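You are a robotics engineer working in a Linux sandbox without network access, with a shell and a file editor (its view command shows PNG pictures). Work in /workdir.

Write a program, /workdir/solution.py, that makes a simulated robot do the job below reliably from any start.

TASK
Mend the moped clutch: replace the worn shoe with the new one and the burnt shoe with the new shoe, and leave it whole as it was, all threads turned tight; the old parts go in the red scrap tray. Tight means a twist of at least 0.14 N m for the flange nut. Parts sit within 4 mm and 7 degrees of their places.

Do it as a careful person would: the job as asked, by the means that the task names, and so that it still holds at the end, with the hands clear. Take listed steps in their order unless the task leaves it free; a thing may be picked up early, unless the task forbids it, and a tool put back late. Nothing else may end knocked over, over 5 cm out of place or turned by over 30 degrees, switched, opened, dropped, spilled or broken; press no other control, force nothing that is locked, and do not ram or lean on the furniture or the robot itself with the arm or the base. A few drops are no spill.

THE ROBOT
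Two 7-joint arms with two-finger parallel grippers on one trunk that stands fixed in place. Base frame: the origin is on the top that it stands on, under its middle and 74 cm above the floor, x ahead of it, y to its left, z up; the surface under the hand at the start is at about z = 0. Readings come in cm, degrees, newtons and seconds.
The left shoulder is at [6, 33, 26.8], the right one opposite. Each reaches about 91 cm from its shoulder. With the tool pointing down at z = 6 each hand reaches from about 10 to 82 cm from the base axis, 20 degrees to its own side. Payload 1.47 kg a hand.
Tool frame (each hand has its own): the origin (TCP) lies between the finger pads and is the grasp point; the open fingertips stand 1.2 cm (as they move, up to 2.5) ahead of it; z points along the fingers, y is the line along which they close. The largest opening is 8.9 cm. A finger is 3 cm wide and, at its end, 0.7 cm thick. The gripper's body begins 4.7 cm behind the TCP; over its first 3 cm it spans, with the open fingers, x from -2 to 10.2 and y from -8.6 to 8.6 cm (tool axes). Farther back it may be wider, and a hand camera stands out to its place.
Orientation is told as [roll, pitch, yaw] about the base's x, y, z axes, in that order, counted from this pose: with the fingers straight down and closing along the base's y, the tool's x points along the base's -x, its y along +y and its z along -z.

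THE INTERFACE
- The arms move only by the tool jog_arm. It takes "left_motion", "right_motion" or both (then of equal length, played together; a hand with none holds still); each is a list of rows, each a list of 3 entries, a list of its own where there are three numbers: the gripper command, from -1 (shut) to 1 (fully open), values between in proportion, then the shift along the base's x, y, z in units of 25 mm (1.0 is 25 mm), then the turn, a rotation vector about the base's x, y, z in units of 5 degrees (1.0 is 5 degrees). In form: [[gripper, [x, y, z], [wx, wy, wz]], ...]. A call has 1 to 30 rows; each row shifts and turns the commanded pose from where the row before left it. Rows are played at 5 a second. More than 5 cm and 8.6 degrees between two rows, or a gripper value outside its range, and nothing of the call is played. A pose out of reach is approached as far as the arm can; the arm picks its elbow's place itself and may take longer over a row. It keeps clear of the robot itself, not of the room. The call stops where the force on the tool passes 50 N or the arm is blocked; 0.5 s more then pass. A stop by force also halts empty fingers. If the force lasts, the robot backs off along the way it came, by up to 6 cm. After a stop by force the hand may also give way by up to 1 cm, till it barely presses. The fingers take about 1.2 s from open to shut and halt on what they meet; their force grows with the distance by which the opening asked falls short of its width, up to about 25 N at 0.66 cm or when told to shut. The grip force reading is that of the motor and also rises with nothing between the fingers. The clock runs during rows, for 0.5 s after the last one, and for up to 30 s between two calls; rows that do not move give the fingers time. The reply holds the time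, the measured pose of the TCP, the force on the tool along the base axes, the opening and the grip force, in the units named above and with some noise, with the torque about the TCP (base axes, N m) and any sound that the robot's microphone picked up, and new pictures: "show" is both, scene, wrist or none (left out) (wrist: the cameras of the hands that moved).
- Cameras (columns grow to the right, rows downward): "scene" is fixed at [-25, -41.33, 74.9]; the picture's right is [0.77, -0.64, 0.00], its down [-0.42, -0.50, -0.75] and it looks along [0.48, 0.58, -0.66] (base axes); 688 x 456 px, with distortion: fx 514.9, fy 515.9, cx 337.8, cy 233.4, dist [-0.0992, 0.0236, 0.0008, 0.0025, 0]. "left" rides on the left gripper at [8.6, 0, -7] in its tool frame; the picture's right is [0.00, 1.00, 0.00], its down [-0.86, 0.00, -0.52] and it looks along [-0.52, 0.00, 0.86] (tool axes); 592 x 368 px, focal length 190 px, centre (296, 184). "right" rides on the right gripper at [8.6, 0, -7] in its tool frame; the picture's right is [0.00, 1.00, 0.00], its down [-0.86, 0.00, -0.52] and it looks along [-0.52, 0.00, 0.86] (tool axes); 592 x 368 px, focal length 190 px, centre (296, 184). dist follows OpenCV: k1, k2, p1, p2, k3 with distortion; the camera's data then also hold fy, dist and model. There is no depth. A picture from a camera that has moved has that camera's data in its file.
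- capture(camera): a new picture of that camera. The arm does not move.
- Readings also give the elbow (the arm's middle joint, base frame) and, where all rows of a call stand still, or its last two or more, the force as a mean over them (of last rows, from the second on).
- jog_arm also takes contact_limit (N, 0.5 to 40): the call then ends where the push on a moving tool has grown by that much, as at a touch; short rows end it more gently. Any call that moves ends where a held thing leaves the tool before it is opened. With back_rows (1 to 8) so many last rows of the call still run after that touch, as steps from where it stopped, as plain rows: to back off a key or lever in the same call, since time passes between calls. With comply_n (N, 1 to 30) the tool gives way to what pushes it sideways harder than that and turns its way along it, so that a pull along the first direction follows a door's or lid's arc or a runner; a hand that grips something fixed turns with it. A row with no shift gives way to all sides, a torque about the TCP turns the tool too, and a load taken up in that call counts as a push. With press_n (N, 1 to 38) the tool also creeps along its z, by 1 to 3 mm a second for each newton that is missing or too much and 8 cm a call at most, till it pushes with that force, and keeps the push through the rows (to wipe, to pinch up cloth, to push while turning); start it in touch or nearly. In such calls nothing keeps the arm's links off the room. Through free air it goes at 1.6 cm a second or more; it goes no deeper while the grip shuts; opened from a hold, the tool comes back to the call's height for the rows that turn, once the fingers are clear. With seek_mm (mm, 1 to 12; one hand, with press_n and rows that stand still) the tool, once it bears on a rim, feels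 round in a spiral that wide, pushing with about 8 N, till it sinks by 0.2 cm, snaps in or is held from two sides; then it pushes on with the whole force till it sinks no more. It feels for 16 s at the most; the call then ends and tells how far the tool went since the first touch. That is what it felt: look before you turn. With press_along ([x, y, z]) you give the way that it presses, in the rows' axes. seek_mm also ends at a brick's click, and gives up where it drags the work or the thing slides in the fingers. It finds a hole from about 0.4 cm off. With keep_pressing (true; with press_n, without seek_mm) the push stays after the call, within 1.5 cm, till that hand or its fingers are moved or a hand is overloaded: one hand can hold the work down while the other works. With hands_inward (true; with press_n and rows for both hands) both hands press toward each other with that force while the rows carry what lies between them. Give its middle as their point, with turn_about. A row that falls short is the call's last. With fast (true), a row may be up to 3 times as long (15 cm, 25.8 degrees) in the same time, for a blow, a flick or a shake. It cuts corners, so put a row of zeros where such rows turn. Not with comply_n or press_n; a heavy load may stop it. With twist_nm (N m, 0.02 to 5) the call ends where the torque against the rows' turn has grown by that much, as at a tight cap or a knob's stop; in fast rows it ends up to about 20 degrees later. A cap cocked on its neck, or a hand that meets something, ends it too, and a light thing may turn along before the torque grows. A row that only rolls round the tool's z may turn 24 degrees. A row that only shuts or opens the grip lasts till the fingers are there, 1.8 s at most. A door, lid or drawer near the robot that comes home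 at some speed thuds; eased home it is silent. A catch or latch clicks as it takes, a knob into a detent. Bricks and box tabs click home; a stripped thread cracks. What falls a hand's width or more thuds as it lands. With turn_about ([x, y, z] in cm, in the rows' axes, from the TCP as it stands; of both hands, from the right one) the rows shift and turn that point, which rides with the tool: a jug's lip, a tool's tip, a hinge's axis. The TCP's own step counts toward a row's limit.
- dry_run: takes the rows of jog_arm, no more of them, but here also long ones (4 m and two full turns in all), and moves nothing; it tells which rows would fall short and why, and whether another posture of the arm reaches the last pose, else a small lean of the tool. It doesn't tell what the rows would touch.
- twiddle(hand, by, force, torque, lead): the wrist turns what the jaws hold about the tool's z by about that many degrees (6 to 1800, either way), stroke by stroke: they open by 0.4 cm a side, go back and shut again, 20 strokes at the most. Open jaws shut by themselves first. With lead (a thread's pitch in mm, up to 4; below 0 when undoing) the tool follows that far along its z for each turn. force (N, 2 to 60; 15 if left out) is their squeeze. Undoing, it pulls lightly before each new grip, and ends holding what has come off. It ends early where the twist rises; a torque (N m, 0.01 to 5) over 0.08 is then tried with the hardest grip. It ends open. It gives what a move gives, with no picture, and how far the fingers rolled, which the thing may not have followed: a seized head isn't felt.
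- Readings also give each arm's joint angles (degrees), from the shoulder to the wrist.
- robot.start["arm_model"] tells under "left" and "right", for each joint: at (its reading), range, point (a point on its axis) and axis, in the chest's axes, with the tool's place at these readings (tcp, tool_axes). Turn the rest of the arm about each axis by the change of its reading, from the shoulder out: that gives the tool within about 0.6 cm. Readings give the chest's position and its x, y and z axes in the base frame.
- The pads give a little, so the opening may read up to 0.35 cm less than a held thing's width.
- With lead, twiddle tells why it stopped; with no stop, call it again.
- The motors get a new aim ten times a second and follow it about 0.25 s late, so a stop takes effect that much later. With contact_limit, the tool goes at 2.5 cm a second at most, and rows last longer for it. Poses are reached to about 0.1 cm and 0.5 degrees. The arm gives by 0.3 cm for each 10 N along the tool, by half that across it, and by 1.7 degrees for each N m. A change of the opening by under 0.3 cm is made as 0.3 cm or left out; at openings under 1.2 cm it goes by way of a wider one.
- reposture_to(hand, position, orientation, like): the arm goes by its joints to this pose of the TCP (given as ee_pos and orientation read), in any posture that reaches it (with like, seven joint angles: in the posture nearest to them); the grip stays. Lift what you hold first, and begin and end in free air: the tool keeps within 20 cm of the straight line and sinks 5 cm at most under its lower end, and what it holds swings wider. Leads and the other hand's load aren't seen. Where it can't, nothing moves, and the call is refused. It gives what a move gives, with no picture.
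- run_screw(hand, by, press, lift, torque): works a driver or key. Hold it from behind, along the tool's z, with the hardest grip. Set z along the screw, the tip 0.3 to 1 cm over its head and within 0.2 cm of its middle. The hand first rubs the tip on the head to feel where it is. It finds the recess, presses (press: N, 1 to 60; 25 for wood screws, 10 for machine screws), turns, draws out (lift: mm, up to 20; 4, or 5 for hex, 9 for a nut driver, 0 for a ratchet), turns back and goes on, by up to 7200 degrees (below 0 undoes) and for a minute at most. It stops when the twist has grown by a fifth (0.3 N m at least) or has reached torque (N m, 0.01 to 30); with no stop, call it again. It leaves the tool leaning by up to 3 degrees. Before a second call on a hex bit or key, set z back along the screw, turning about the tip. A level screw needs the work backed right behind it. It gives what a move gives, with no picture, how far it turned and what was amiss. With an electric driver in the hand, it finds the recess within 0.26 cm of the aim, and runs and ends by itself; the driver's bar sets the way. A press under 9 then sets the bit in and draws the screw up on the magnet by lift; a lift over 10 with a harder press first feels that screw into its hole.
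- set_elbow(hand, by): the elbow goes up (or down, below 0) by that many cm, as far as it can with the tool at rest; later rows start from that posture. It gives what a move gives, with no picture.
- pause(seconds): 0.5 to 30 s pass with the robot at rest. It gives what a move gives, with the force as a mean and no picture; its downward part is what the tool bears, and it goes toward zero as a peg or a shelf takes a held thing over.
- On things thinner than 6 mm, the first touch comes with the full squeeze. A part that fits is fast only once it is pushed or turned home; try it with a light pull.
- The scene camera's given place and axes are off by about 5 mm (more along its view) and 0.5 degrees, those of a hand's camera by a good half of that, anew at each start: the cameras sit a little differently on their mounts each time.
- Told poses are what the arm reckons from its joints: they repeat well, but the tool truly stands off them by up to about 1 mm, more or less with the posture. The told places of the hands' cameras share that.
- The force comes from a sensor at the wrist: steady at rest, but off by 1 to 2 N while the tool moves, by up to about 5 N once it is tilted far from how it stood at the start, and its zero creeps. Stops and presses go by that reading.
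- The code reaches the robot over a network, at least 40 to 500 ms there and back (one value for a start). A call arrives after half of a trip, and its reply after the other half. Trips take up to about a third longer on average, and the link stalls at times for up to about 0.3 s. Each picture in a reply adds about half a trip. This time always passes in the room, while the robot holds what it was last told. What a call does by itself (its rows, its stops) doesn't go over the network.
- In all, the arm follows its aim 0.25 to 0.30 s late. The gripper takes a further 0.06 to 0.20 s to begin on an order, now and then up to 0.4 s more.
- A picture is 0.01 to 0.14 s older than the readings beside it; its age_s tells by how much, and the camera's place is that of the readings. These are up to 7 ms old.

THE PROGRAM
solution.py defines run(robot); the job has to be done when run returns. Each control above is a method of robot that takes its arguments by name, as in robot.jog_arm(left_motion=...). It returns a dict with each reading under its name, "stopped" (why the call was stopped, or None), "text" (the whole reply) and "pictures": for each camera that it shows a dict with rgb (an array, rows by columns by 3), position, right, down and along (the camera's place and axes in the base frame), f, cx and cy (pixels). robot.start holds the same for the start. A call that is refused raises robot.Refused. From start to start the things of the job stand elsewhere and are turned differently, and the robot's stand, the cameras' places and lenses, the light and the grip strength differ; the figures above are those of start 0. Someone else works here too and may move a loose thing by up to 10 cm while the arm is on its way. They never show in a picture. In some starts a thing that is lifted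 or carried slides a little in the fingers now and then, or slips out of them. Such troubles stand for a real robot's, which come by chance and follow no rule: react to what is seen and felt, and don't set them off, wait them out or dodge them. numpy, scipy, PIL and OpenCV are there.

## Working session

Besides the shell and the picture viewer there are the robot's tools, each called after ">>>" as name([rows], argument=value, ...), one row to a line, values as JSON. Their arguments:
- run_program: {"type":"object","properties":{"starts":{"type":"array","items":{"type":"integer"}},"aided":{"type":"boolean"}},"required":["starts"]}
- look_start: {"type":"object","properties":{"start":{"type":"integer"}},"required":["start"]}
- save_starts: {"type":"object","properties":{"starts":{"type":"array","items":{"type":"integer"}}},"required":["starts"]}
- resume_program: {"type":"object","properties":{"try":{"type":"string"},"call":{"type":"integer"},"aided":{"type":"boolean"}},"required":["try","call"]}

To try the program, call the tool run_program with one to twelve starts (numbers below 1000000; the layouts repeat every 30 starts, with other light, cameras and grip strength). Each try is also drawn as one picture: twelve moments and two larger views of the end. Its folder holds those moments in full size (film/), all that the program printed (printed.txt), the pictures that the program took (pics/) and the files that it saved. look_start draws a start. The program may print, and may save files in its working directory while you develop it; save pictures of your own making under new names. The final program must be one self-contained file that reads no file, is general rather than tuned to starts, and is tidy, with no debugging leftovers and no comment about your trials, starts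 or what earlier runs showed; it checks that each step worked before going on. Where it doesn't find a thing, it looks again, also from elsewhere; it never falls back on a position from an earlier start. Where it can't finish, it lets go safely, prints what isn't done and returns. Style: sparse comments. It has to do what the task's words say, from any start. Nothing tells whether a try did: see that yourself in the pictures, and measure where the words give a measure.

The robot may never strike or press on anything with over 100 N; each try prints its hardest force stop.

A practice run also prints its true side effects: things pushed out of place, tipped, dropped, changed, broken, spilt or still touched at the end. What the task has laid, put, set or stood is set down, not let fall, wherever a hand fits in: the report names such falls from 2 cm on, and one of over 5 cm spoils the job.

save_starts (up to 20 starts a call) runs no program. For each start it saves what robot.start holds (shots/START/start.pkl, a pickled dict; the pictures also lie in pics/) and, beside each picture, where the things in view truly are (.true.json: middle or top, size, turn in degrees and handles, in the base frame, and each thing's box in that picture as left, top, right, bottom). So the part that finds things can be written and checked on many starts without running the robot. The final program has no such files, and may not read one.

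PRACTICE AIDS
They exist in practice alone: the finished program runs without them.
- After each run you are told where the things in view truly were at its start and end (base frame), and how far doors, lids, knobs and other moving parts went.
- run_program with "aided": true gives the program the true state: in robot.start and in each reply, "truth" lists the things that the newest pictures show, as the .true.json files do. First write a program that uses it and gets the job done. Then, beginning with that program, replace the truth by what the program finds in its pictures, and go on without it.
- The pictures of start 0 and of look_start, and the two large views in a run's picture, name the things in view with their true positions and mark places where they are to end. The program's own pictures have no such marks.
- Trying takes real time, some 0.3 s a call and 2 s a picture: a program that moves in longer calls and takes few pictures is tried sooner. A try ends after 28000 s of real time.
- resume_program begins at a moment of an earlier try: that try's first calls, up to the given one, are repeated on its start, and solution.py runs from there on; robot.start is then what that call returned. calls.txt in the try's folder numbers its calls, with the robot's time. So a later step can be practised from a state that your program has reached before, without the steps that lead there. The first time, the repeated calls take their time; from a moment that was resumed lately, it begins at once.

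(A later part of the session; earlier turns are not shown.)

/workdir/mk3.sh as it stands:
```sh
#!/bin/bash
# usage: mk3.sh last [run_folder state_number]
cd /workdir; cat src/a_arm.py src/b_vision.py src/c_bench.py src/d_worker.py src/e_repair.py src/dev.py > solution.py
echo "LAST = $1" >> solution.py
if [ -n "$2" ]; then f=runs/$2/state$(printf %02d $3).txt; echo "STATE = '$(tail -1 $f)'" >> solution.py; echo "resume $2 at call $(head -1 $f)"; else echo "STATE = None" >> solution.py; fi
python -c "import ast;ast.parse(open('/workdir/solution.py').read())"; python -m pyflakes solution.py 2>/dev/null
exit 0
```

>>> run_program(starts=[2,5,9,14,18,23], aided=true)

```text
start 2: the program ran to its end; ended at 911 s after 355 calls; force stops 0; side effects: none; picture: runs/052_start2/film.png
truly, at the start (base frame, cm): new shoe middle [30.5, 12.8, 1.4], turned -3.0 degrees; new shoe middle [32.7, -0.1, 1.4], turned 47.0 degrees; blue shoe spring middle [19.7, 5.7, 5.9], turned 175.0 degrees; clutch bell middle [19.5, 3.0, 6.1], turned -90.0 degrees; flange nut middle [19.5, 3.0, 9.3], turned -90.0 degrees; worn shoe middle [21.4, 2.8, 4.9], turned -90.0 degrees; burnt shoe middle [17.6, 3.2, 4.9], turned 90.0 degrees; red scrap tray top [20.5, -16.5, 0.4], turned -90.0 degrees; clutch leaflet middle [51.1, 3.1, 13.3], turned -93.0 degrees; red plug cap middle [31.4, 43.8, 3.4], turned -90.0 degrees; red scrap tray middle [20.5, -16.5, 1.3], turned -90.0 degrees; long head nut middle [26.0, 40.6, 2.1], turned -90.0 degrees; long head nut middle [26.0, 45.0, 2.1], turned -90.0 degrees; new spark plug middle [31.4, 51.6, 4.7], turned -90.0 degrees; long head nut middle [26.0, 49.4, 2.1], turned -90.0 degrees; wooden peg board middle [23.8, 47.2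, 1.2], turned -90.0 degrees
truly, at the end (base frame, cm): new shoe middle [21.4, 2.9, 4.9], turned -90.0 degrees; new shoe middle [17.5, 3.2, 4.9], turned 90.0 degrees; blue shoe spring middle [19.7, 5.7, 5.9], turned 175.0 degrees; blue shoe spring middle [19.2, 0.3, 5.9], turned 175.0 degrees; clutch bell middle [19.5, 3.0, 6.1], turned -89.0 degrees; flange nut middle [19.5, 3.0, 9.3], turned -98.0 degrees; worn shoe middle [24.9, -17.3, 1.8], turned 90.0 degrees; burnt shoe middle [18.3, -16.2, 1.8], turned 90.0 degrees; red scrap tray top [20.5, -16.5, 0.4], turned -90.0 degrees; red scrap tray middle [20.5, -16.5, 1.3], turned -90.0 degrees; clutch leaflet middle [51.1, 3.1, 13.3], turned -93.0 degrees; hollow dowel middle [15.6, 40.6, 1.6], turned -90.0 degrees; long head nut middle [26.0, 40.6, 2.1], turned -90.0 degrees
END

start 5: the program ran to its end; ended at 888 s after 353 calls; force stops 0; side effects: none; picture: runs/052_start5/film.png
truly, at the start (base frame, cm): new shoe middle [38.3, 28.9, 1.4], turned 106.0 degrees; new shoe middle [22.0, 27.8, 1.4], turned 61.0 degrees; blue shoe spring middle [24.7, 5.7, 5.9], turned 175.0 degrees; blue shoe spring middle [24.3, 0.3, 5.9], turned 175.0 degrees; clutch bell middle [24.5, 3.0, 6.1], turned -90.0 degrees; flange nut middle [24.5, 3.0, 9.3], turned -90.0 degrees; worn shoe middle [26.4, 2.8, 4.9], turned -90.0 degrees; burnt shoe middle [22.6, 3.2, 4.9], turned 90.0 degrees; red scrap tray top [25.5, -16.5, 0.4], turned -90.0 degrees; red plug cap middle [36.4, 43.8, 3.4], turned -90.0 degrees; clutch leaflet middle [53.9, -3.8, 13.3], turned -87.0 degrees; new spark plug middle [36.4, 51.6, 4.7], turned -90.0 degrees; long head nut middle [31.0, 40.6, 2.1], turned -90.0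 degrees; long head nut middle [31.0, 45.0, 2.1], turned -90.0 degrees; long head nut middle [31.0, 49.4, 2.1], turned -90.0 degrees; red scrap tray middle [25.5, -16.5, 1.3], turned -90.0 degrees
truly, at the end (base frame, cm): new shoe middle [26.4, 2.8, 4.9], turned -90.0 degrees; new shoe middle [22.6, 3.1, 4.9], turned 91.0 degrees; blue shoe spring middle [24.6, 5.7, 5.9], turned 176.0 degrees; blue shoe spring middle [24.3, 0.2, 5.9], turned 176.0 degrees; clutch bell middle [24.5, 3.0, 6.1], turned -90.0 degrees; flange nut middle [24.5, 3.0, 9.3], turned -96.0 degrees; worn shoe middle [29.8, -17.3, 1.8], turned 90.0 degrees; burnt shoe middle [23.2, -16.2, 1.8], turned 90.0 degrees; red scrap tray top [25.5, -16.5, 0.4], turned -90.0 degrees; red scrap tray middle [25.5, -16.5, 1.3], turned -90.0 degrees; clutch leaflet middle [53.9, -3.8, 13.3], turned -87.0 degrees; thick washer middle [25.8, 40.6, 2.1], turned -90.0 degrees; hollow dowel middle [20.6, 40.6, 1.6], turned -90.0 degrees; long head nut middle [31.0, 40.6, 2.1], turned -90.0 degrees
END

start 9: the program ran to its end; ended at 1278 s after 528 calls; force stops 0; side effects: none; picture: runs/052_start9/film.png
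truly, at the start (base frame, cm): new shoe middle [38.4, 9.4, 1.4], turned 171.0 degrees; new shoe middle [9.8, 17.0, 1.4], turned -138.0 degrees; blue shoe spring middle [24.7, 10.7, 5.9], turned 175.0 degrees; blue shoe spring middle [24.3, 5.3, 5.9], turned 175.0 degrees; clutch bell middle [24.5, 8.0, 6.1], turned -90.0 degrees; flange nut middle [24.5, 8.0, 9.3], turned -90.0 degrees; worn shoe middle [26.4, 7.8, 4.9], turned -90.0 degrees; burnt shoe middle [22.5, 8.2, 4.9], turned 90.0 degrees; red scrap tray top [25.5, -11.5, 0.4], turned -90.0 degrees; clutch leaflet middle [56.1, -0.6, 13.3], turned -94.0 degrees; long head nut middle [31.0, 45.6, 2.1], turned -90.0 degrees; red plug cap middle [36.4, 48.8, 3.4], turned -90.0 degrees; thick washer middle [25.8, 45.6, 2.1], turned -90.0 degrees; long head nut middle [31.0, 50.0, 2.1], turned -90.0 degrees; hollow dowel middle [20.6, 45.6, 1.6], turned -90.0 degrees; thick washer middle [25.8, 50.0, 2.1], turned -90.0 degrees
truly, at the end (base frame, cm): new shoe middle [22.6, 8.1, 4.9], turned 90.0 degrees; new shoe middle [26.5, 7.8, 4.9], turned -90.0 degrees; blue shoe spring middle [24.8, 10.7, 5.9], turned 175.0 degrees; blue shoe spring middle [24.2, 5.3, 5.9], turned 176.0 degrees; clutch bell middle [24.5, 8.0, 6.1], turned -90.0 degrees; flange nut middle [24.5, 8.0, 9.3], turned -98.0 degrees; worn shoe middle [29.5, -12.1, 1.8], turned -73.0 degrees; burnt shoe middle [24.3, -11.2, 1.8], turned 89.0 degrees; red scrap tray top [25.5, -11.5, 0.4], turned -90.0 degrees; red scrap tray middle [25.5, -11.5, 1.3], turned -90.0 degrees; clutch leaflet middle [56.1, -0.6, 13.3], turned -94.0 degrees; thick washer middle [25.8, 45.6, 2.1], turned -90.0 degrees; hollow dowel middle [20.6, 45.6, 1.6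], turned -90.0 degrees; long head nut middle [31.0, 45.6, 2.1], turned -90.0 degrees
END

start 14: the program ran to its end; ended at 850 s after 346 calls; force stops 0; side effects: none; picture: runs/052_start14/film.png
truly, at the start (base frame, cm): new shoe middle [34.4, 18.6, 1.4], turned 91.0 degrees; new shoe middle [20.8, 19.0, 1.4], turned -10.0 degrees; blue shoe spring middle [29.7, 5.7, 5.9], turned 175.0 degrees; blue shoe spring middle [29.3, 0.3, 5.9], turned 175.0 degrees; clutch bell middle [29.5, 3.0, 6.1], turned -90.0 degrees; flange nut middle [29.5, 3.0, 9.3], turned -90.0 degrees; worn shoe middle [31.4, 2.8, 4.9], turned -90.0 degrees; burnt shoe middle [27.6, 3.2, 4.9], turned 90.0 degrees; red scrap tray top [30.5, -16.5, 0.4], turned -90.0 degrees; clutch leaflet middle [61.6, 9.8, 13.3], turned -86.0 degrees; long head nut middle [36.0, 40.6, 2.1], turned -90.0 degrees; red plug cap middle [41.4, 43.8, 3.4], turned -90.0 degrees; thick washer middle [30.8, 40.6, 2.1], turned -90.0 degrees; red scrap tray middle [30.5, -16.5, 1.3], turned -90.0 degrees; long head nut middle [36.0, 45.0, 2.1], turned -90.0 degrees; hollow dowel middle [25.6, 40.6, 1.6], turned -90.0 degrees
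truly, at the end (base frame, cm): new shoe middle [31.5, 2.9, 4.9], turned -90.0 degrees; new shoe middle [27.6, 3.1, 4.9], turned 91.0 degrees; blue shoe spring middle [29.7, 5.6, 5.9], turned 176.0 degrees; blue shoe spring middle [29.3, 0.2, 5.9], turned 176.0 degrees; clutch bell middle [29.5, 3.0, 6.1], turned -90.0 degrees; flange nut middle [29.5, 3.0, 9.3], turned -98.0 degrees; worn shoe middle [34.9, -16.4, 1.8], turned 90.0 degrees; burnt shoe middle [28.4, -16.3, 1.8], turned 90.0 degrees; red scrap tray top [30.5, -16.5, 0.4], turned -90.0 degrees; red scrap tray middle [30.5, -16.5, 1.3], turned -90.0 degrees; clutch leaflet middle [61.6, 9.8, 13.3], turned -86.0 degrees; thick washer middle [30.8, 40.6, 2.1], turned -90.0 degrees; hollow dowel middle [25.6, 40.6, 1.6], turned -90.0 degrees; long head nut middle [36.0, 40.6, 2.1], turned -90.0 degrees
END

start 18: the program ran to its end; ended at 925 s after 372 calls; force stops 0; side effects: none; picture: runs/052_start18/film.png
truly, at the start (base frame, cm): new shoe middle [6.0, 12.9, 1.4], turned 115.0 degrees; new shoe middle [30.0, 31.5, 1.4], turned 127.0 degrees; clutch bell middle [19.5, 8.0, 6.1], turned -90.0 degrees; flange nut middle [19.5, 8.0, 9.3], turned -90.0 degrees; worn shoe middle [21.4, 7.8, 4.9], turned -90.0 degrees; burnt shoe middle [17.6, 8.2, 4.9], turned 90.0 degrees; red scrap tray top [20.5, -11.5, 0.4], turned -90.0 degrees; clutch leaflet middle [50.4, 7.5, 13.3], turned -93.0 degrees; red plug cap middle [31.4, 48.8, 3.4], turned -90.0 degrees; new spark plug middle [31.4, 56.6, 4.7], turned -90.0 degrees; engine leaflet middle [51.4, 74.0, 13.3], turned -90.0 degrees; wooden peg board middle [23.8, 52.2, 1.2], turned -90.0 degrees; red scrap tray middle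 [20.5, -11.5, 1.3], turned -90.0 degrees
truly, at the end (base frame, cm): new shoe middle [21.5, 7.8, 4.9], turned -91.0 degrees; new shoe middle [17.6, 8.1, 4.9], turned 91.0 degrees; blue shoe spring middle [19.8, 10.6, 5.9], turned 174.0 degrees; blue shoe spring middle [19.3, 5.2, 5.9], turned 175.0 degrees; clutch bell middle [19.5, 8.0, 6.1], turned -89.0 degrees; flange nut middle [19.5, 8.0, 9.3], turned -96.0 degrees; worn shoe middle [24.8, -12.3, 1.8], turned 90.0 degrees; burnt shoe middle [18.6, -10.3, 1.8], turned 76.0 degrees; red scrap tray top [20.5, -11.5, 0.4], turned -90.0 degrees; red scrap tray middle [20.5, -11.5, 1.3], turned -90.0 degrees; clutch leaflet middle [50.4, 7.5, 13.3], turned -93.0 degrees; long head nut middle [26.0, 45.6, 2.1], turned -90.0 degrees; hollow dowel middle [15.6, 45.6, 1.6], turned -90.0 degrees
END

start 23: the program ran to its end; ended at 984 s after 332 calls; force stops 0; side effects: none; picture: runs/052_start23/film.png
truly, at the start (base frame, cm): new shoe middle [6.1, 17.9, 1.4], turned -115.0 degrees; new shoe middle [41.2, 26.2, 1.4], turned -91.0 degrees; blue shoe spring middle [29.3, 0.3, 5.9], turned 175.0 degrees; clutch bell middle [29.5, 3.0, 6.1], turned -90.0 degrees; flange nut middle [29.5, 3.0, 9.3], turned -90.0 degrees; worn shoe middle [31.4, 2.8, 4.9], turned -90.0 degrees; burnt shoe middle [27.6, 3.2, 4.9], turned 90.0 degrees; red scrap tray top [30.5, -16.5, 0.4], turned -90.0 degrees; red scrap tray middle [30.5, -16.5, 1.3], turned -90.0 degrees; clutch leaflet middle [59.7, 2.8, 13.3], turned -88.0 degrees; long head nut middle [36.0, 40.6, 2.1], turned -90.0 degrees; thick washer middle [30.8, 40.6, 2.1], turned -90.0 degrees; red plug cap middle [41.4, 43.8, 3.4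], turned -90.0 degrees
truly, at the end (base frame, cm): new shoe middle [27.6, 3.1, 4.9], turned 91.0 degrees; new shoe middle [31.5, 2.8, 4.9], turned -90.0 degrees; blue shoe spring middle [29.8, 5.6, 5.9], turned 176.0 degrees; blue shoe spring middle [29.4, 0.2, 5.9], turned 176.0 degrees; clutch bell middle [29.5, 3.0, 6.1], turned -90.0 degrees; flange nut middle [29.5, 3.0, 9.3], turned -97.0 degrees; worn shoe middle [34.8, -17.3, 1.8], turned 89.0 degrees; burnt shoe middle [28.8, -16.3, 1.8], turned 90.0 degrees; red scrap tray top [30.5, -16.5, 0.4], turned -90.0 degrees; red scrap tray middle [30.5, -16.5, 1.3], turned -90.0 degrees; clutch leaflet middle [59.7, 2.8, 13.3], turned -88.0 degrees; thick washer middle [30.8, 40.6, 2.1], turned -90.0 degrees; hollow dowel middle [25.6, 40.6, 1.6], turned -90.0 degrees
END
```

```bash
cd /workdir; for s in 2 5 9 14 18 23; do echo "== $s"; grep "INJECT\|DROPPED\|FORCE\|STOP\|MISHAP\|found\|missed\|dragged\|END\|FAILED" runs/052_start$s/log.txt | cut -c1-170; done | head -150
```

```text
== 2
[218 517] INJECT new shoe 7
[218 522] DROPPED new shoe (27.88 11.83 6.37 y70.1 t0.0,0.0) 0.0
[232 537]    found new shoe 1.13 [29.38  8.89  1.4 ] yaw 51 tilt 0 TRUE ([29.5, 8.7, 1.4], 51.0, 0)
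[355 911] END real 719
== 5
[353 888] END real 673
== 9
[134 388] DROPPED worn shoe (27.30 7.03 5.45 y-134.9 t0.1,-0.2) 0.0
[148 410]    found worn shoe 0.72 [27.57  4.88  4.  ] yaw 176 tilt 173 TRUE ([28.5, 5.0, 4.8], -141.0, 3)
[166 434]    found worn shoe 0.59 [28.54  5.06  4.83] yaw -141 tilt 3 TRUE ([28.5, 5.0, 4.8], -141.0, 3)
[213 526] INJECT new shoe 7
[213 532] DROPPED new shoe (21.48 -10.60 4.04 y-135.7 t0.1,-0.1) 0.0
[227 554]    found new shoe 0.9 [ 24.11 -15.88   2.99] yaw -120 tilt 20 TRUE ([23.9, -16.0, 3.0], -123.0, 20)
[245 578]    found new shoe 0.68 [ 24.11 -15.89   3.  ] yaw -120 tilt 20 TRUE ([23.9, -16.0, 3.0], -123.0, 20)
[270 636]    found new shoe 1.19 [ 28.16 -27.69   1.4 ] yaw 165 tilt 0 TRUE ([28.0, -27.7, 1.4], 165.0, 0)
[405 902] INJECT spring 9
[405 907] DROPPED spring (35.63 11.54 3.34 y173.0 t0.0,0.0) 0.0
[419 926]    found spring 1.18 [31.33 16.03  0.52] yaw -4 tilt 0 TRUE ([31.2, 15.9, 0.5], 176.0, 0)
[437 953]    found spring 1.17 [31.32 16.01  0.52] yaw 176 tilt 0 TRUE ([31.2, 15.9, 0.5], 176.0, 0)
[528 1277] END real 985
== 14
[346 850] END real 679
== 18
[304 663] INJECT bell 3
[304 667] DROPPED bell (37.33 34.09 3.26 y26.6 t0.1,-0.3) 0.0
[318 685]    found bell 1.19 [37.51 37.73  2.5 ] yaw 4 tilt 0 TRUE ([37.4, 37.7, 2.5], -86.0, 0)
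[362 764]    STOP stopped in row 2 (left hand): it sank and bears again, or is held from [19.63, 7.94, 12.24] 1.68
[372 924] END real 730
== 23
[332 984] END real 739
```

```bash
cd /workdir; cat xdrill2.py; ./mk3.sh 99; cat xdrill2.py >> solution.py; echo "PLAN, FRACTION = [(2, ['nut'], .55, 1200), (4, ['spring'], 1., 2000)], (.1, .5)" >> solution.py
```

```text
def truth_of(job, part):
    mid = apply(part.pose, (part.shape.points.min(0) + part.shape.points.max(0)) / 2)
    true = [t for t in TRUTH.get('t') or [] if part.name in t['name'] and 'centre' in t and all(norm(apply(p.pose, p.shape.middle) - t['centre']) > 2 for p in job.parts if p.shape is part.shape and p is not part)]
    true = min(true, key=lambda t: norm(mid - t['centre'])) if true else None
    return true and (true['centre'], true['yaw'], true.get('tilt'))
def run(robot):
    robot = Spy(robot); t0 = time.time()
    job = JOB[0] = Repair(robot); first = 0
    for upto, what, tumble, real in PLAN:
        for k, (name, step) in enumerate(job.steps()):
            if first <= k <= upto: job.persist(step)
        first = upto + 1; drill(job, t0, what, tumble, real)
def drill(job, t0, DRILL, TUMBLE, REAL):
    arm = job.arm
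    job.new[0].grip, job.new[0].seat = job.old[0].grip or SHOE.grips[0], job.old[0].seat @ swung(SWING)
    parts = dict(nut=[job.nut], bell=[job.bell], spring=job.springs[:1], shoe=job.new[:1])
    pool = [p for n in DRILL for p in parts[n]]
    def drop(part):
        job.fetch(part)
        while job.held_by is not part.grip:
            job.park(part); job.fetch(part)
        if RNG.random() < TUMBLE:
            job.floor.update(job.solids(but=[arm]))
            spots = [pose(x, y) for x in range(20, 46, 2) for y in range(-10, 30, 2) if 28 < arm.bearing(pose(x, y))[0] < 56 and job.floor.room(ring(2., centre=(x, y, 0))) >= 2]
            for _ in range(50):
                goal = spots[RNG.integers(len(spots))] @ pose(z=8.5, yaw=RNG.uniform(0, 360)) @ DOWN @ spin([RNG.choice([-1, 1]) * RNG.uniform(25, 50), RNG.uniform(-20, 20), 0])
                if arm.strain(goal) < 5 and job.travel(goal): break
            note('===== DRILL tumble', part.name)
            part.place(part.pose); arm.grip(arm.width + 1.2); arm.follow([arm.aim] * 5); return
        goal = raised(job.plate.pose @ part.seat @ inv(part.offset), part.shape.rise + .7 + THREAD * (part is job.nut))
        job.must_travel(goal) if RNG.random() < 2 else None
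        job.floor.update(job.solids(but=[arm]))
        away = at_height(pose(*polar(15, RNG.uniform(-20, 110))) @ goal, goal[2, 3] - part.seat[2, 3] - part.shape.rise + 3)
        path = next(Route(arm, job.floor, part, away).paths())
        path = [T for T in path[:int(RNG.uniform(*FRACTION) * len(path)) + 1] if apart(T @ part.offset, job.plate.pose) < 12]
        if arm.reaches(path): arm.follow(path)
        note('===== DRILL', part.name, fmt(inv(job.plate.pose) @ part.pose))
        part.place(part.pose); arm.grip(arm.width + 1.2); arm.follow([arm.aim] * 5)
    while time.time() - t0 < REAL and pool:
        part = pool[RNG.integers(len(pool))]
        try:
            job.persist(partial(drop, part)); t1 = CLOCK[0]
            job.locate(part)
            first = (round(tilt_of(part.pose)), float(round(part.pose[2, 3], 1)))
            job.persist(partial(job.put_aside, part))
            job.persist(partial(job.fetch, part)); job.persist(partial(job.put_aside, part))
            job.circle(part.pose, 15, (0,))
            note('RESULT', part.name, first, 'ok', truth_of(job, part), round(CLOCK[0] - t1))
        except Exception as e:
            note('FAILED', repr(e), [(f.name, f.lineno) for f in traceback.extract_tb(e.__traceback__)][1:])
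            note('RESULT', part.name, repr(e)); pool = [p for p in pool if p is not part]
            try:
                if job.load: job.load.place(at_height(job.load.pose, 0))
                arm.grip(min(arm.width + 2, OPEN)); job.rise(22); job.circle(job.plate.pose, 24, (0,)); true = truth_of(job, part)
                if not true or norm(true[0][:2] - job.plate.pose[:2, 3]) < 9: break
                part.place(pose(*true[0][:2], 0, true[1]) @ pose(*-part.shape.middle[:2]))
            except Exception as e:
                note('GIVEN UP', repr(e)); break
    note('END')
```

>>> run_program(starts=[1,7,11,16,21,27], aided=true)

```text
start 1: the program ran to its end; ended at 2476 s after 1322 calls; force stops 0; side effects: none; picture: runs/053_start1/film.png
truly, at the start (base frame, cm): new shoe middle [38.5, 12.4, 1.4], turned 123.0 degrees; new shoe middle [11.7, 16.3, 1.4], turned 147.0 degrees; blue shoe spring middle [29.7, 5.7, 5.9], turned 175.0 degrees; blue shoe spring middle [29.3, 0.3, 5.9], turned 175.0 degrees; clutch bell middle [29.5, 3.0, 6.1], turned -90.0 degrees; flange nut middle [29.5, 3.0, 9.3], turned -90.0 degrees; worn shoe middle [31.4, 2.8, 4.9], turned -90.0 degrees; burnt shoe middle [27.6, 3.2, 4.9], turned 90.0 degrees; red scrap tray top [30.5, -16.5, 0.4], turned -90.0 degrees; clutch leaflet middle [56.0, 11.1, 13.3], turned -92.0 degrees; red plug cap middle [41.4, 43.8, 3.4], turned -90.0 degrees; long head nut middle [36.0, 40.6, 2.1], turned -90.0 degrees; thick washer middle [30.8, 40.6, 2.1], turned -90.0 degrees; long head nut middle [36.0, 45.0, 2.1], turned -90.0 degrees; red scrap tray middle [30.5, -16.5, 1.3], turned -90.0 degrees; thick washer middle [30.8, 45.0, 2.1], turned -90.0 degrees
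truly, at the end (base frame, cm): new shoe middle [38.5, 12.4, 1.4], turned 123.0 degrees; new shoe middle [12.4, 16.8, 1.4], turned 133.0 degrees; blue shoe spring middle [16.2, 7.1, 0.5], turned -159.0 degrees; blue shoe spring middle [29.3, 0.3, 5.9], turned 175.0 degrees; clutch bell middle [34.0, 27.9, 2.5], turned -90.0 degrees; flange nut middle [28.1, 18.0, 0.7], turned -67.0 degrees; worn shoe middle [31.4, 2.8, 4.9], turned -90.0 degrees; burnt shoe middle [27.5, 3.2, 4.9], turned 90.0 degrees; red scrap tray top [30.5, -16.5, 0.4], turned -90.0 degrees; red scrap tray middle [30.5, -16.5, 1.3], turned -90.0 degrees; hollow dowel middle [25.6, 40.6, 1.6], turned -90.0 degrees; thick washer middle [30.8, 40.6, 2.1], turned -90.0 degrees; clutch leaflet middle [56.0, 11.1, 13.3], turned -92.0 degrees; long head nut middle [36.0, 40.6, 2.1], turned -90.0 degrees; thick washer middle [30.8, 45.0, 2.1], turned -90.0 degrees; long head nut middle [36.0, 45.0, 2.1], turned -90.0 degrees

start 7: the program ran to its end; ended at 2173 s after 1310 calls; force stops 0; side effects: none; picture: runs/053_start7/film.png
truly, at the start (base frame, cm): new shoe middle [0.4, 20.4, 1.4], turned -164.0 degrees; new shoe middle [22.1, 28.4, 1.4], turned 166.0 degrees; clutch bell middle [14.5, 8.0, 6.1], turned -90.0 degrees; flange nut middle [14.5, 8.0, 9.3], turned -90.0 degrees; worn shoe middle [16.4, 7.8, 4.9], turned -90.0 degrees; burnt shoe middle [12.6, 8.2, 4.9], turned 90.0 degrees; red scrap tray top [15.5, -11.5, 0.4], turned -90.0 degrees; clutch leaflet middle [47.3, 1.8, 13.3], turned -91.0 degrees; red plug cap middle [26.4, 48.8, 3.4], turned -90.0 degrees; new spark plug middle [26.4, 56.6, 4.7], turned -90.0 degrees; engine leaflet middle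 [46.4, 74.0, 13.3], turned -90.0 degrees; long head nut middle [21.0, 50.0, 2.1], turned -90.0 degrees; long head nut middle [21.0, 54.4, 2.1], turned -90.0 degrees; long head nut middle [21.0, 45.6, 2.1], turned -90.0 degrees; long head nut middle [21.0, 58.8, 2.1], turned -90.0 degrees; wooden peg board middle [18.8, 52.2, 1.2], turned -90.0 degrees
truly, at the end (base frame, cm): new shoe middle [0.4, 20.4, 1.4], turned -164.0 degrees; new shoe middle [22.1, 28.4, 1.4], turned 166.0 degrees; blue shoe spring middle [27.9, 6.0, 0.5], turned 134.0 degrees; blue shoe spring middle [14.3, 5.3, 5.9], turned 175.0 degrees; clutch bell middle [34.0, 34.1, 2.5], turned -90.0 degrees; flange nut middle [26.0, 15.9, 0.7], turned -161.0 degrees; worn shoe middle [16.4, 7.8, 4.9], turned -90.0 degrees; burnt shoe middle [12.6, 8.2, 4.9], turned 90.0 degrees; red scrap tray top [15.5, -11.5, 0.4], turned -90.0 degrees; clutch leaflet middle [47.3, 1.8, 13.3], turned -91.0 degrees; red scrap tray middle [15.5, -11.5, 1.3], turned -90.0 degrees; long head nut middle [21.0, 45.6, 2.1], turned -90.0 degrees; red plug cap middle [26.4, 48.8, 3.4], turned -90.0 degrees

start 11: the program ran to its end; ended at 2843 s after 2032 calls; force stops 0; side effects: none; picture: runs/053_start11/film.png
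truly, at the start (base frame, cm): new shoe middle [12.2, 8.5, 1.4], turned 8.0 degrees; new shoe middle [34.4, 17.1, 1.4], turned 73.0 degrees; blue shoe spring middle [29.7, -4.3, 5.9], turned 175.0 degrees; blue shoe spring middle [29.3, -9.7, 5.9], turned 175.0 degrees; clutch bell middle [29.5, -7.0, 6.1], turned -90.0 degrees; flange nut middle [29.5, -7.0, 9.3], turned -90.0 degrees; worn shoe middle [31.4, -7.2, 4.9], turned -90.0 degrees; burnt shoe middle [27.6, -6.8, 4.9], turned 90.0 degrees; red scrap tray top [30.5, -26.5, 0.4], turned -90.0 degrees; clutch leaflet middle [55.8, 3.7, 13.3], turned -87.0 degrees; red scrap tray middle [30.5, -26.5, 1.3], turned -90.0 degrees; long head nut middle [36.0, 30.6, 2.1], turned -90.0 degrees; thick washer middle [30.8, 30.6, 2.1], turned -90.0 degrees; red plug cap middle [41.4, 33.8, 3.4], turned -90.0 degrees; hollow dowel middle [25.6, 30.6, 1.6], turned -90.0 degrees; long head nut middle [36.0, 35.0, 2.1], turned -90.0 degrees
truly, at the end (base frame, cm): new shoe middle [12.2, 8.5, 1.4], turned 8.0 degrees; new shoe middle [34.5, 17.1, 1.4], turned 73.0 degrees; blue shoe spring middle [30.0, 5.9, 0.5], turned 175.0 degrees; blue shoe spring middle [29.3, -9.7, 5.9], turned 175.0 degrees; clutch bell middle [14.0, -10.0, 2.5], turned -90.0 degrees; flange nut middle [34.1, -7.9, 1.8], turned -67.0 degrees; worn shoe middle [31.4, -7.1, 4.9], turned -90.0 degrees; burnt shoe middle [27.5, -6.8, 4.9], turned 90.0 degrees; red scrap tray top [30.7, -26.8, 0.4], turned -94.0 degrees; thick washer middle [30.8, 30.6, 2.1], turned -90.0 degrees; hollow dowel middle [25.6, 30.6, 1.6], turned -90.0 degrees; clutch leaflet middle [55.8, 3.7, 13.3], turned -87.0 degrees; thick washer middle [30.8, 35.0, 2.1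], turned -90.0 degrees; hollow dowel middle [25.6, 35.0, 1.6], turned -90.0 degrees; wooden peg board middle [33.8, 37.2, 1.2], turned -90.0 degrees; red scrap tray middle [30.7, -26.8, 1.3], turned -94.0 degrees

start 16: the program ran to its end; ended at 2508 s after 1509 calls; force stops 0; side effects: none; picture: runs/053_start16/film.png
truly, at the start (base frame, cm): new shoe middle [25.0, 24.2, 1.4], turned -125.0 degrees; new shoe middle [27.9, 11.6, 1.4], turned -41.0 degrees; blue shoe spring middle [24.7, 0.7, 5.9], turned 175.0 degrees; clutch bell middle [24.5, -2.0, 6.1], turned -90.0 degrees; flange nut middle [24.5, -2.0, 9.3], turned -90.0 degrees; worn shoe middle [26.4, -2.2, 4.9], turned -90.0 degrees; burnt shoe middle [22.6, -1.8, 4.9], turned 90.0 degrees; red scrap tray top [25.5, -21.5, 0.4], turned -90.0 degrees; clutch leaflet middle [54.9, -2.0, 13.3], turned -89.0 degrees; red scrap tray middle [25.5, -21.5, 1.3], turned -90.0 degrees; long head nut middle [31.0, 35.6, 2.1], turned -90.0 degrees; red plug cap middle [36.4, 38.8, 3.4], turned -90.0 degrees; thick washer middle [25.8, 35.6, 2.1], turned -90.0 degrees; long head nut middle [31.0, 40.0, 2.1], turned -90.0 degrees; hollow dowel middle [20.6, 35.6, 1.6], turned -90.0 degrees; thick washer middle [25.8, 40.0, 2.1], turned -90.0 degrees
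truly, at the end (base frame, cm): new shoe middle [25.0, 24.2, 1.4], turned -125.0 degrees; new shoe middle [27.9, 11.6, 1.4], turned -41.0 degrees; blue shoe spring middle [35.9, -2.1, 0.5], turned -132.0 degrees; blue shoe spring middle [24.3, -4.7, 5.9], turned 175.0 degrees; clutch bell middle [37.9, 24.1, 2.5], turned -93.0 degrees; flange nut middle [18.1, 12.0, 0.7], turned 122.0 degrees; worn shoe middle [26.4, -2.2, 4.9], turned -90.0 degrees; burnt shoe middle [22.6, -1.8, 4.9], turned 90.0 degrees; red scrap tray top [25.4, -21.7, 0.4], turned -91.0 degrees; clutch leaflet middle [54.9, -2.0, 13.3], turned -89.0 degrees; red scrap tray middle [25.4, -21.7, 1.3], turned -91.0 degrees; red plug cap middle [36.4, 38.8, 3.4], turned -90.0 degrees; hollow dowel middle [20.6, 35.6, 1.6], turned -90.0 degrees

start 21: the program ran to its end; ended at 2117 s after 1285 calls; force stops 1, the hardest at 50 N; side effects: none; picture: runs/053_start21/film.png
truly, at the start (base frame, cm): new shoe middle [22.3, 22.7, 1.4], turned 45.0 degrees; new shoe middle [31.6, 3.4, 1.4], turned 173.0 degrees; blue shoe spring middle [19.7, 0.7, 5.9], turned 175.0 degrees; clutch bell middle [19.5, -2.0, 6.1], turned -90.0 degrees; flange nut middle [19.5, -2.0, 9.3], turned -90.0 degrees; worn shoe middle [21.4, -2.2, 4.9], turned -90.0 degrees; burnt shoe middle [17.6, -1.8, 4.9], turned 90.0 degrees; red scrap tray top [20.5, -21.5, 0.4], turned -90.0 degrees; clutch leaflet middle [51.6, -9.5, 13.3], turned -87.0 degrees; red scrap tray middle [20.5, -21.5, 1.3], turned -90.0 degrees; red plug cap middle [31.4, 38.8, 3.4], turned -90.0 degrees; long head nut middle [26.0, 35.6, 2.1], turned -90.0 degrees; thick washer middle [20.8, 35.6, 2.1], turned -90.0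 degrees; long head nut middle [26.0, 40.0, 2.1], turned -90.0 degrees; thick washer middle [20.8, 40.0, 2.1], turned -90.0 degrees; new spark plug middle [31.4, 46.6, 4.7], turned -90.0 degrees
truly, at the end (base frame, cm): new shoe middle [22.3, 22.7, 1.4], turned 45.0 degrees; new shoe middle [12.5, 11.4, 1.4], turned 52.0 degrees; blue shoe spring middle [32.0, 5.9, 0.5], turned 76.0 degrees; blue shoe spring middle [19.2, -4.6, 5.9], turned 175.0 degrees; clutch bell middle [42.0, 27.9, 2.5], turned -91.0 degrees; flange nut middle [33.9, -4.1, 0.7], turned -3.0 degrees; worn shoe middle [21.4, -2.1, 4.9], turned -90.0 degrees; burnt shoe middle [17.5, -1.7, 4.9], turned 89.0 degrees; red scrap tray top [20.5, -21.5, 0.4], turned -90.0 degrees; clutch leaflet middle [52.1, -9.5, 13.3], turned -88.0 degrees; long head nut middle [26.0, 35.6, 2.1], turned -90.0 degrees; red scrap tray middle [20.5, -21.5, 1.3], turned -90.0 degrees; red plug cap middle [31.4, 38.8, 3.4], turned -90.0 degrees; long head nut middle [26.0, 40.0, 2.1], turned -90.0 degrees; wooden peg board middle [23.8, 42.2, 1.2], turned -90.0 degrees; hollow dowel middle [15.6, 40.0, 1.6], turned -90.0 degrees

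start 27: the program ran to its end; ended at 2168 s after 1347 calls; force stops 0; side effects: none; picture: runs/053_start27/film.png
truly, at the start (base frame, cm): new shoe middle [25.2, -1.8, 1.4], turned 154.0 degrees; new shoe middle [12.3, 21.4, 1.4], turned 68.0 degrees; blue shoe spring middle [14.3, 0.3, 5.9], turned 175.0 degrees; clutch bell middle [14.5, 3.0, 6.1], turned -90.0 degrees; flange nut middle [14.5, 3.0, 9.3], turned -90.0 degrees; worn shoe middle [16.4, 2.8, 4.9], turned -90.0 degrees; burnt shoe middle [12.6, 3.2, 4.9], turned 90.0 degrees; red scrap tray top [15.5, -16.5, 0.4], turned -90.0 degrees; clutch leaflet middle [43.6, 2.9, 13.3], turned -86.0 degrees; red plug cap middle [26.4, 43.8, 3.4], turned -90.0 degrees; long head nut middle [21.0, 40.6, 2.1], turned -90.0 degrees; red scrap tray middle [15.5, -16.5, 1.3], turned -90.0 degrees
truly, at the end (base frame, cm): new shoe middle [25.2, -1.8, 1.4], turned 154.0 degrees; new shoe middle [12.3, 21.4, 1.4], turned 68.0 degrees; blue shoe spring middle [27.5, 25.6, 0.5], turned 136.0 degrees; blue shoe spring middle [14.3, 0.3, 5.9], turned 175.0 degrees; clutch bell middle [36.2, 33.9, 2.5], turned -90.0 degrees; flange nut middle [22.1, 16.4, 0.7], turned 58.0 degrees; worn shoe middle [16.4, 2.8, 4.9], turned -90.0 degrees; burnt shoe middle [12.5, 3.2, 4.9], turned 90.0 degrees; red scrap tray top [15.5, -16.5, 0.4], turned -90.0 degrees; long head nut middle [21.0, 40.6, 2.1], turned -90.0 degrees; red plug cap middle [26.4, 43.8, 3.4], turned -90.0 degrees; thick washer middle [15.8, 40.6, 2.1], turned -90.0 degrees; long head nut middle [21.0, 45.0, 2.1], turned -90.0 degrees; thick washer middle [15.8, 45.0, 2.1], turned -90.0 degrees; hollow dowel middle [10.6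, 40.6, 1.6], turned -90.0 degrees; wooden peg board middle [18.8, 47.2, 1.2], turned -90.0 degrees
```

```bash
cd /workdir; for s in 1 7 11 16 21 27; do echo "== $s"; grep "RESULT\|FORCE\|MISHAP\|FAILED\|GIVEN" runs/053_start$s/log.txt | cut -c1-330; done
```

```text
== 1
[160 451] RESULT nut (95, 1.1) ok ([28.1, 18.0, 0.7], 45.0, 0) 178
[289 661] RESULT nut (95, 1.1) ok ([27.9, 17.9, 0.7], 140.0, 0) 186
[398 850] RESULT nut (2, 7.0) ok ([28.0, 18.0, 0.7], -23.0, 0) 164
[457 960] RESULT nut (0, 0.0) ok ([26.1, 18.0, 0.7], 151.0, 0) 82
[566 1152] RESULT nut (3, 7.0) ok ([26.0, 15.9, 0.7], 174.0, 0) 170
[771 1487] RESULT nut (180, 1.3) ok ([28.1, 18.0, 0.7], -67.0, 0) 300
[1106 2067] RESULT spring (180, 1.0) ok ([15.9, 5.9, 0.5], 51.0, 0) 487
[1322 2475] RESULT spring (90, 0.5) ok ([16.2, 7.1, 0.5], -159.0, 0) 377
== 7
[229 506] RESULT nut (95, 1.1) ok ([25.9, 16.0, 0.7], 81.0, 0) 245
[348 690] RESULT nut (1, 7.0) ok ([28.1, 14.0, 0.7], -90.0, 0) 159
[526 954] RESULT nut (180, 1.3) ok ([26.0, 18.1, 0.7], -22.0, 0) 244
[635 1108] RESULT nut (0, 0.0) ok ([28.0, 13.9, 0.7], -25.0, 0) 134
[756 1291] RESULT nut (95, 1.1) ok ([26.0, 15.9, 0.7], -161.0, 0) 163
[982 1656] RESULT spring (135, 0.9) ok ([28.0, 4.0, 0.5], -55.0, 0) 293
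[1142 1907] RESULT spring (135, 0.9) ok ([28.0, 6.1, 0.5], -69.0, 0) 227
[1310 2172] RESULT spring (135, 0.9) ok ([27.9, 6.0, 0.5], 134.0, 0) 241
== 11
[570 894] RESULT nut (95, 1.1) ok ([35.9, 5.9, 0.7], -24.0, 0) 646
[632 985] RESULT nut (0, 0.0) ok ([30.0, 5.8, 0.7], 173.0, 0) 62
[694 1078] MISHAP FellShort('the left arm could not change its posture (it found no way there; nothing moved)')
[1505 2141] MISHAP Mishap('the nut could not be picked up')
[1999 2788] MISHAP FellShort('the arm did not get to its place')
[1999 2788] FAILED FellShort('the arm did not get to its place') [('persist', 1787), ('fetch', 1386), ('pick', 1355), ('grasp', 1251), ('follow', 234)]
[1999 2788] RESULT nut FellShort('the arm did not get to its place')
== 16
[187 452] RESULT nut (102, 1.1) ok ([18.1, 12.1, 0.7], 74.0, 0) 162
[251 553] RESULT nut (0, 0.0) ok ([38.2, -5.9, 0.7], -60.0, 0) 75
[310 640] RESULT nut (0, 0.0) ok ([18.1, 12.0, 0.7], -102.0, 0) 68
[424 806] RESULT nut (3, 7.0) ok ([13.9, 8.0, 0.7], -90.0, 0) 146
[527 966] RESULT nut (2, 7.0) ok ([18.0, 12.1, 0.7], 155.0, 0) 139
[634 1121] RESULT nut (2, 7.0) ok ([18.1, 12.0, 0.7], 139.0, 0) 135
[803 1364] RESULT nut (180, 1.3) ok ([18.1, 12.0, 0.7], 122.0, 0) 218
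[880 1499] RESULT spring (0, 0.0) ok ([36.0, -1.9, 0.5], 63.0, 0) 66
[970 1620] MISHAP FellShort('the left arm could not change its posture (it found no way there; nothing moved)')
[1235 2065] RESULT spring (180, 1.0) ok ([12.2, 10.4, 0.5], 140.0, 0) 543
[1509 2508] RESULT spring (90, 0.5) ok ([35.9, -2.1, 0.5], -132.0, 0) 401
== 21
[231 500] RESULT nut (95, 1.1) ok ([21.9, 11.9, 0.7], -45.0, 0) 247
[494 872] RESULT nut (180, 1.3) ok ([37.7, 23.3, 0.7], 65.0, 0) 348
[769 1291] RESULT nut (102, 1.1) ok ([33.9, -4.1, 0.7], -3.0, 0) 398
[913 1512] RESULT spring (90, 0.5) ok ([32.0, 2.0, 0.5], -12.0, 0) 149
[1017 1674] RESULT spring (90, 0.5) ok ([30.1, 0.0, 0.5], -106.0, 0) 144
[1150 1911]    FORCE jog_arm stopped in row 2 (left hand): the force on the tool passed its limit at 50 N (the readings are from after the  [31.45, 16.49, 3.07] [-0.6, -0.3, -15.6] [70.3, -7.0, -40.3, 163.1, -10.7, 22.1, -155.5] [('put_aside', 1602), ('fetch', 1386), ('pick', 1355), ('grasp', 1243), ('grip', 274), ('play', 217),
[1285 2117] RESULT spring (65, 0.4) ok ([32.0, 5.9, 0.5], 76.0, 0) 421
== 27
[175 421] RESULT nut (1, 7.0) ok ([22.0, 15.9, 0.7], 40.0, 0) 165
[383 719] RESULT nut (95, 1.1) ok ([31.7, 33.3, 0.7], 129.0, 0) 272
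[627 1075] RESULT nut (95, 1.1) ok ([38.1, 34.7, 0.7], 162.0, 0) 339
[1032 1672] RESULT nut (180, 1.3) ok ([22.1, 16.4, 0.7], 58.0, 0) 541
[1347 2168] RESULT spring (0, 0.0) ok ([27.5, 25.6, 0.5], 136.0, 0) 419
```

```bash
cd /workdir; cat sh.sh; ./sh.sh 053_start11 630 900 | cut -c1-200 | head -90
```

```text
#!/bin/bash
awk -F'[][ ]' -v a=$2 -v b=$3 '$2>=a && $2<=b' /workdir/runs/$1/log.txt | grep -E "DRILL|approach |missed |set down |found |RESULT|dragged|DROPPED|STOP|gripped|moved" | awk '/found/{last=$0;next}{if(last)print last; last=""; print}' | sed 's/   */ /g; s/ nut / /; s/TRUE//' | cut -c1-${4:-135}
[632 985] RESULT (0, 0.0) ok ([30.0, 5.8, 0.7], 173.0, 0) 62
[634 989] approach 7.19 6 1.68 (30.01 5.96 2.80 y-96.7 t0.0,0.0)
[638 997] gripped 1.67 -0.05 [-0.5 -0.4 0.1]
[643 1007] ===== DRILL (5.65 -0.48 9.82 y4.9 t0.1,0.0)
[673 1045] found 0.49 [ 36.4 -28.34 0.97] yaw 172 tilt 102  ([34.1, -7.9, 1.8], -67.0, 101)
[679 1061] approach 75.95 1058 0 (37.40 -26.21 4.02 y90.0 t0.0,0.0)
[682 1070] dragged [-2.25 -3.9 0. ] False (37.40 -26.21 4.02 y90.0 t0.0,0.0) (35.20 -30.12 3.98 y89.9 t-0.0,-0.1) None
[694 1078] MISHAP FellShort('the left arm could not change its posture (it found no way there; nothing moved)')
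[707 1089] approach 27.75 42 1.8 (35.28 -27.55 2.87 y172.4 t0.0,0.0)
[710 1097] missed 0.0 0.01
[781 1176] found 0.52 [ 36.41 -28.36 0.97] yaw 174 tilt 102  ([34.1, -7.9, 1.8], -67.0, 101)
[787 1192] approach 74.27 1010 0 (36.39 -25.96 4.02 y90.0 t0.0,0.0)
[790 1201] dragged [-0. -4.5 0. ] False (36.39 -25.96 4.02 y90.0 t0.0,0.0) (36.31 -30.44 3.99 y90.1 t-0.0,0.3) None
[864 1282] found 0.39 [ 36.51 -28.67 0.97] yaw -66 tilt 102  ([34.1, -7.9, 1.8], -67.0, 101)
[866 1294] approach 149.43 2 1.8 (35.88 -27.62 3.19 y120.7 t0.0,0.0)
[869 1301] missed 0.0 -0.03
```

```bash
cd /workdir; ./sh.sh 053_start21 1110 1175 | cut -c1-220; echo; ./sh.sh 053_start16 940 975 | cut -c1-220
```

```text
[1111 1836] set down spring 0.01 (32.24 15.99 0.90 y-105.4 t11.8,43.3) (31.48 14.62 2.55 y74.7 t0.1,-0.0)
[1144 1880] found spring 1.09 [32.04 16.25 0.52] yaw -106 tilt 135  ([31.9, 16.2, 0.5], 74.0, 93)
[1147 1903] approach spring 77.97 104 6.05 (31.15 16.50 2.61 y-15.9 t0.0,0.0)
[1150 1911] STOP stopped in row 2 (left hand): the force on the tool passed its limit a [31.45, 16.49, 3.07] 5.83
[1150 1911] gripped spring 5.83 -0.03 [ 1.3 0.5 -0.9]
[1163 1929] set down spring 0.04 (34.04 16.32 0.55 y-1.3 t-88.9,13.1) (34.10 16.58 2.67 y74.4 t-43.1,12.1)

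[970 1620] MISHAP FellShort('the left arm could not change its posture (it found no way there; nothing moved)')
[973 1624] approach spring 8.01 2 1.04 (11.42 -8.73 2.72 y49.9 t0.0,0.0)
```

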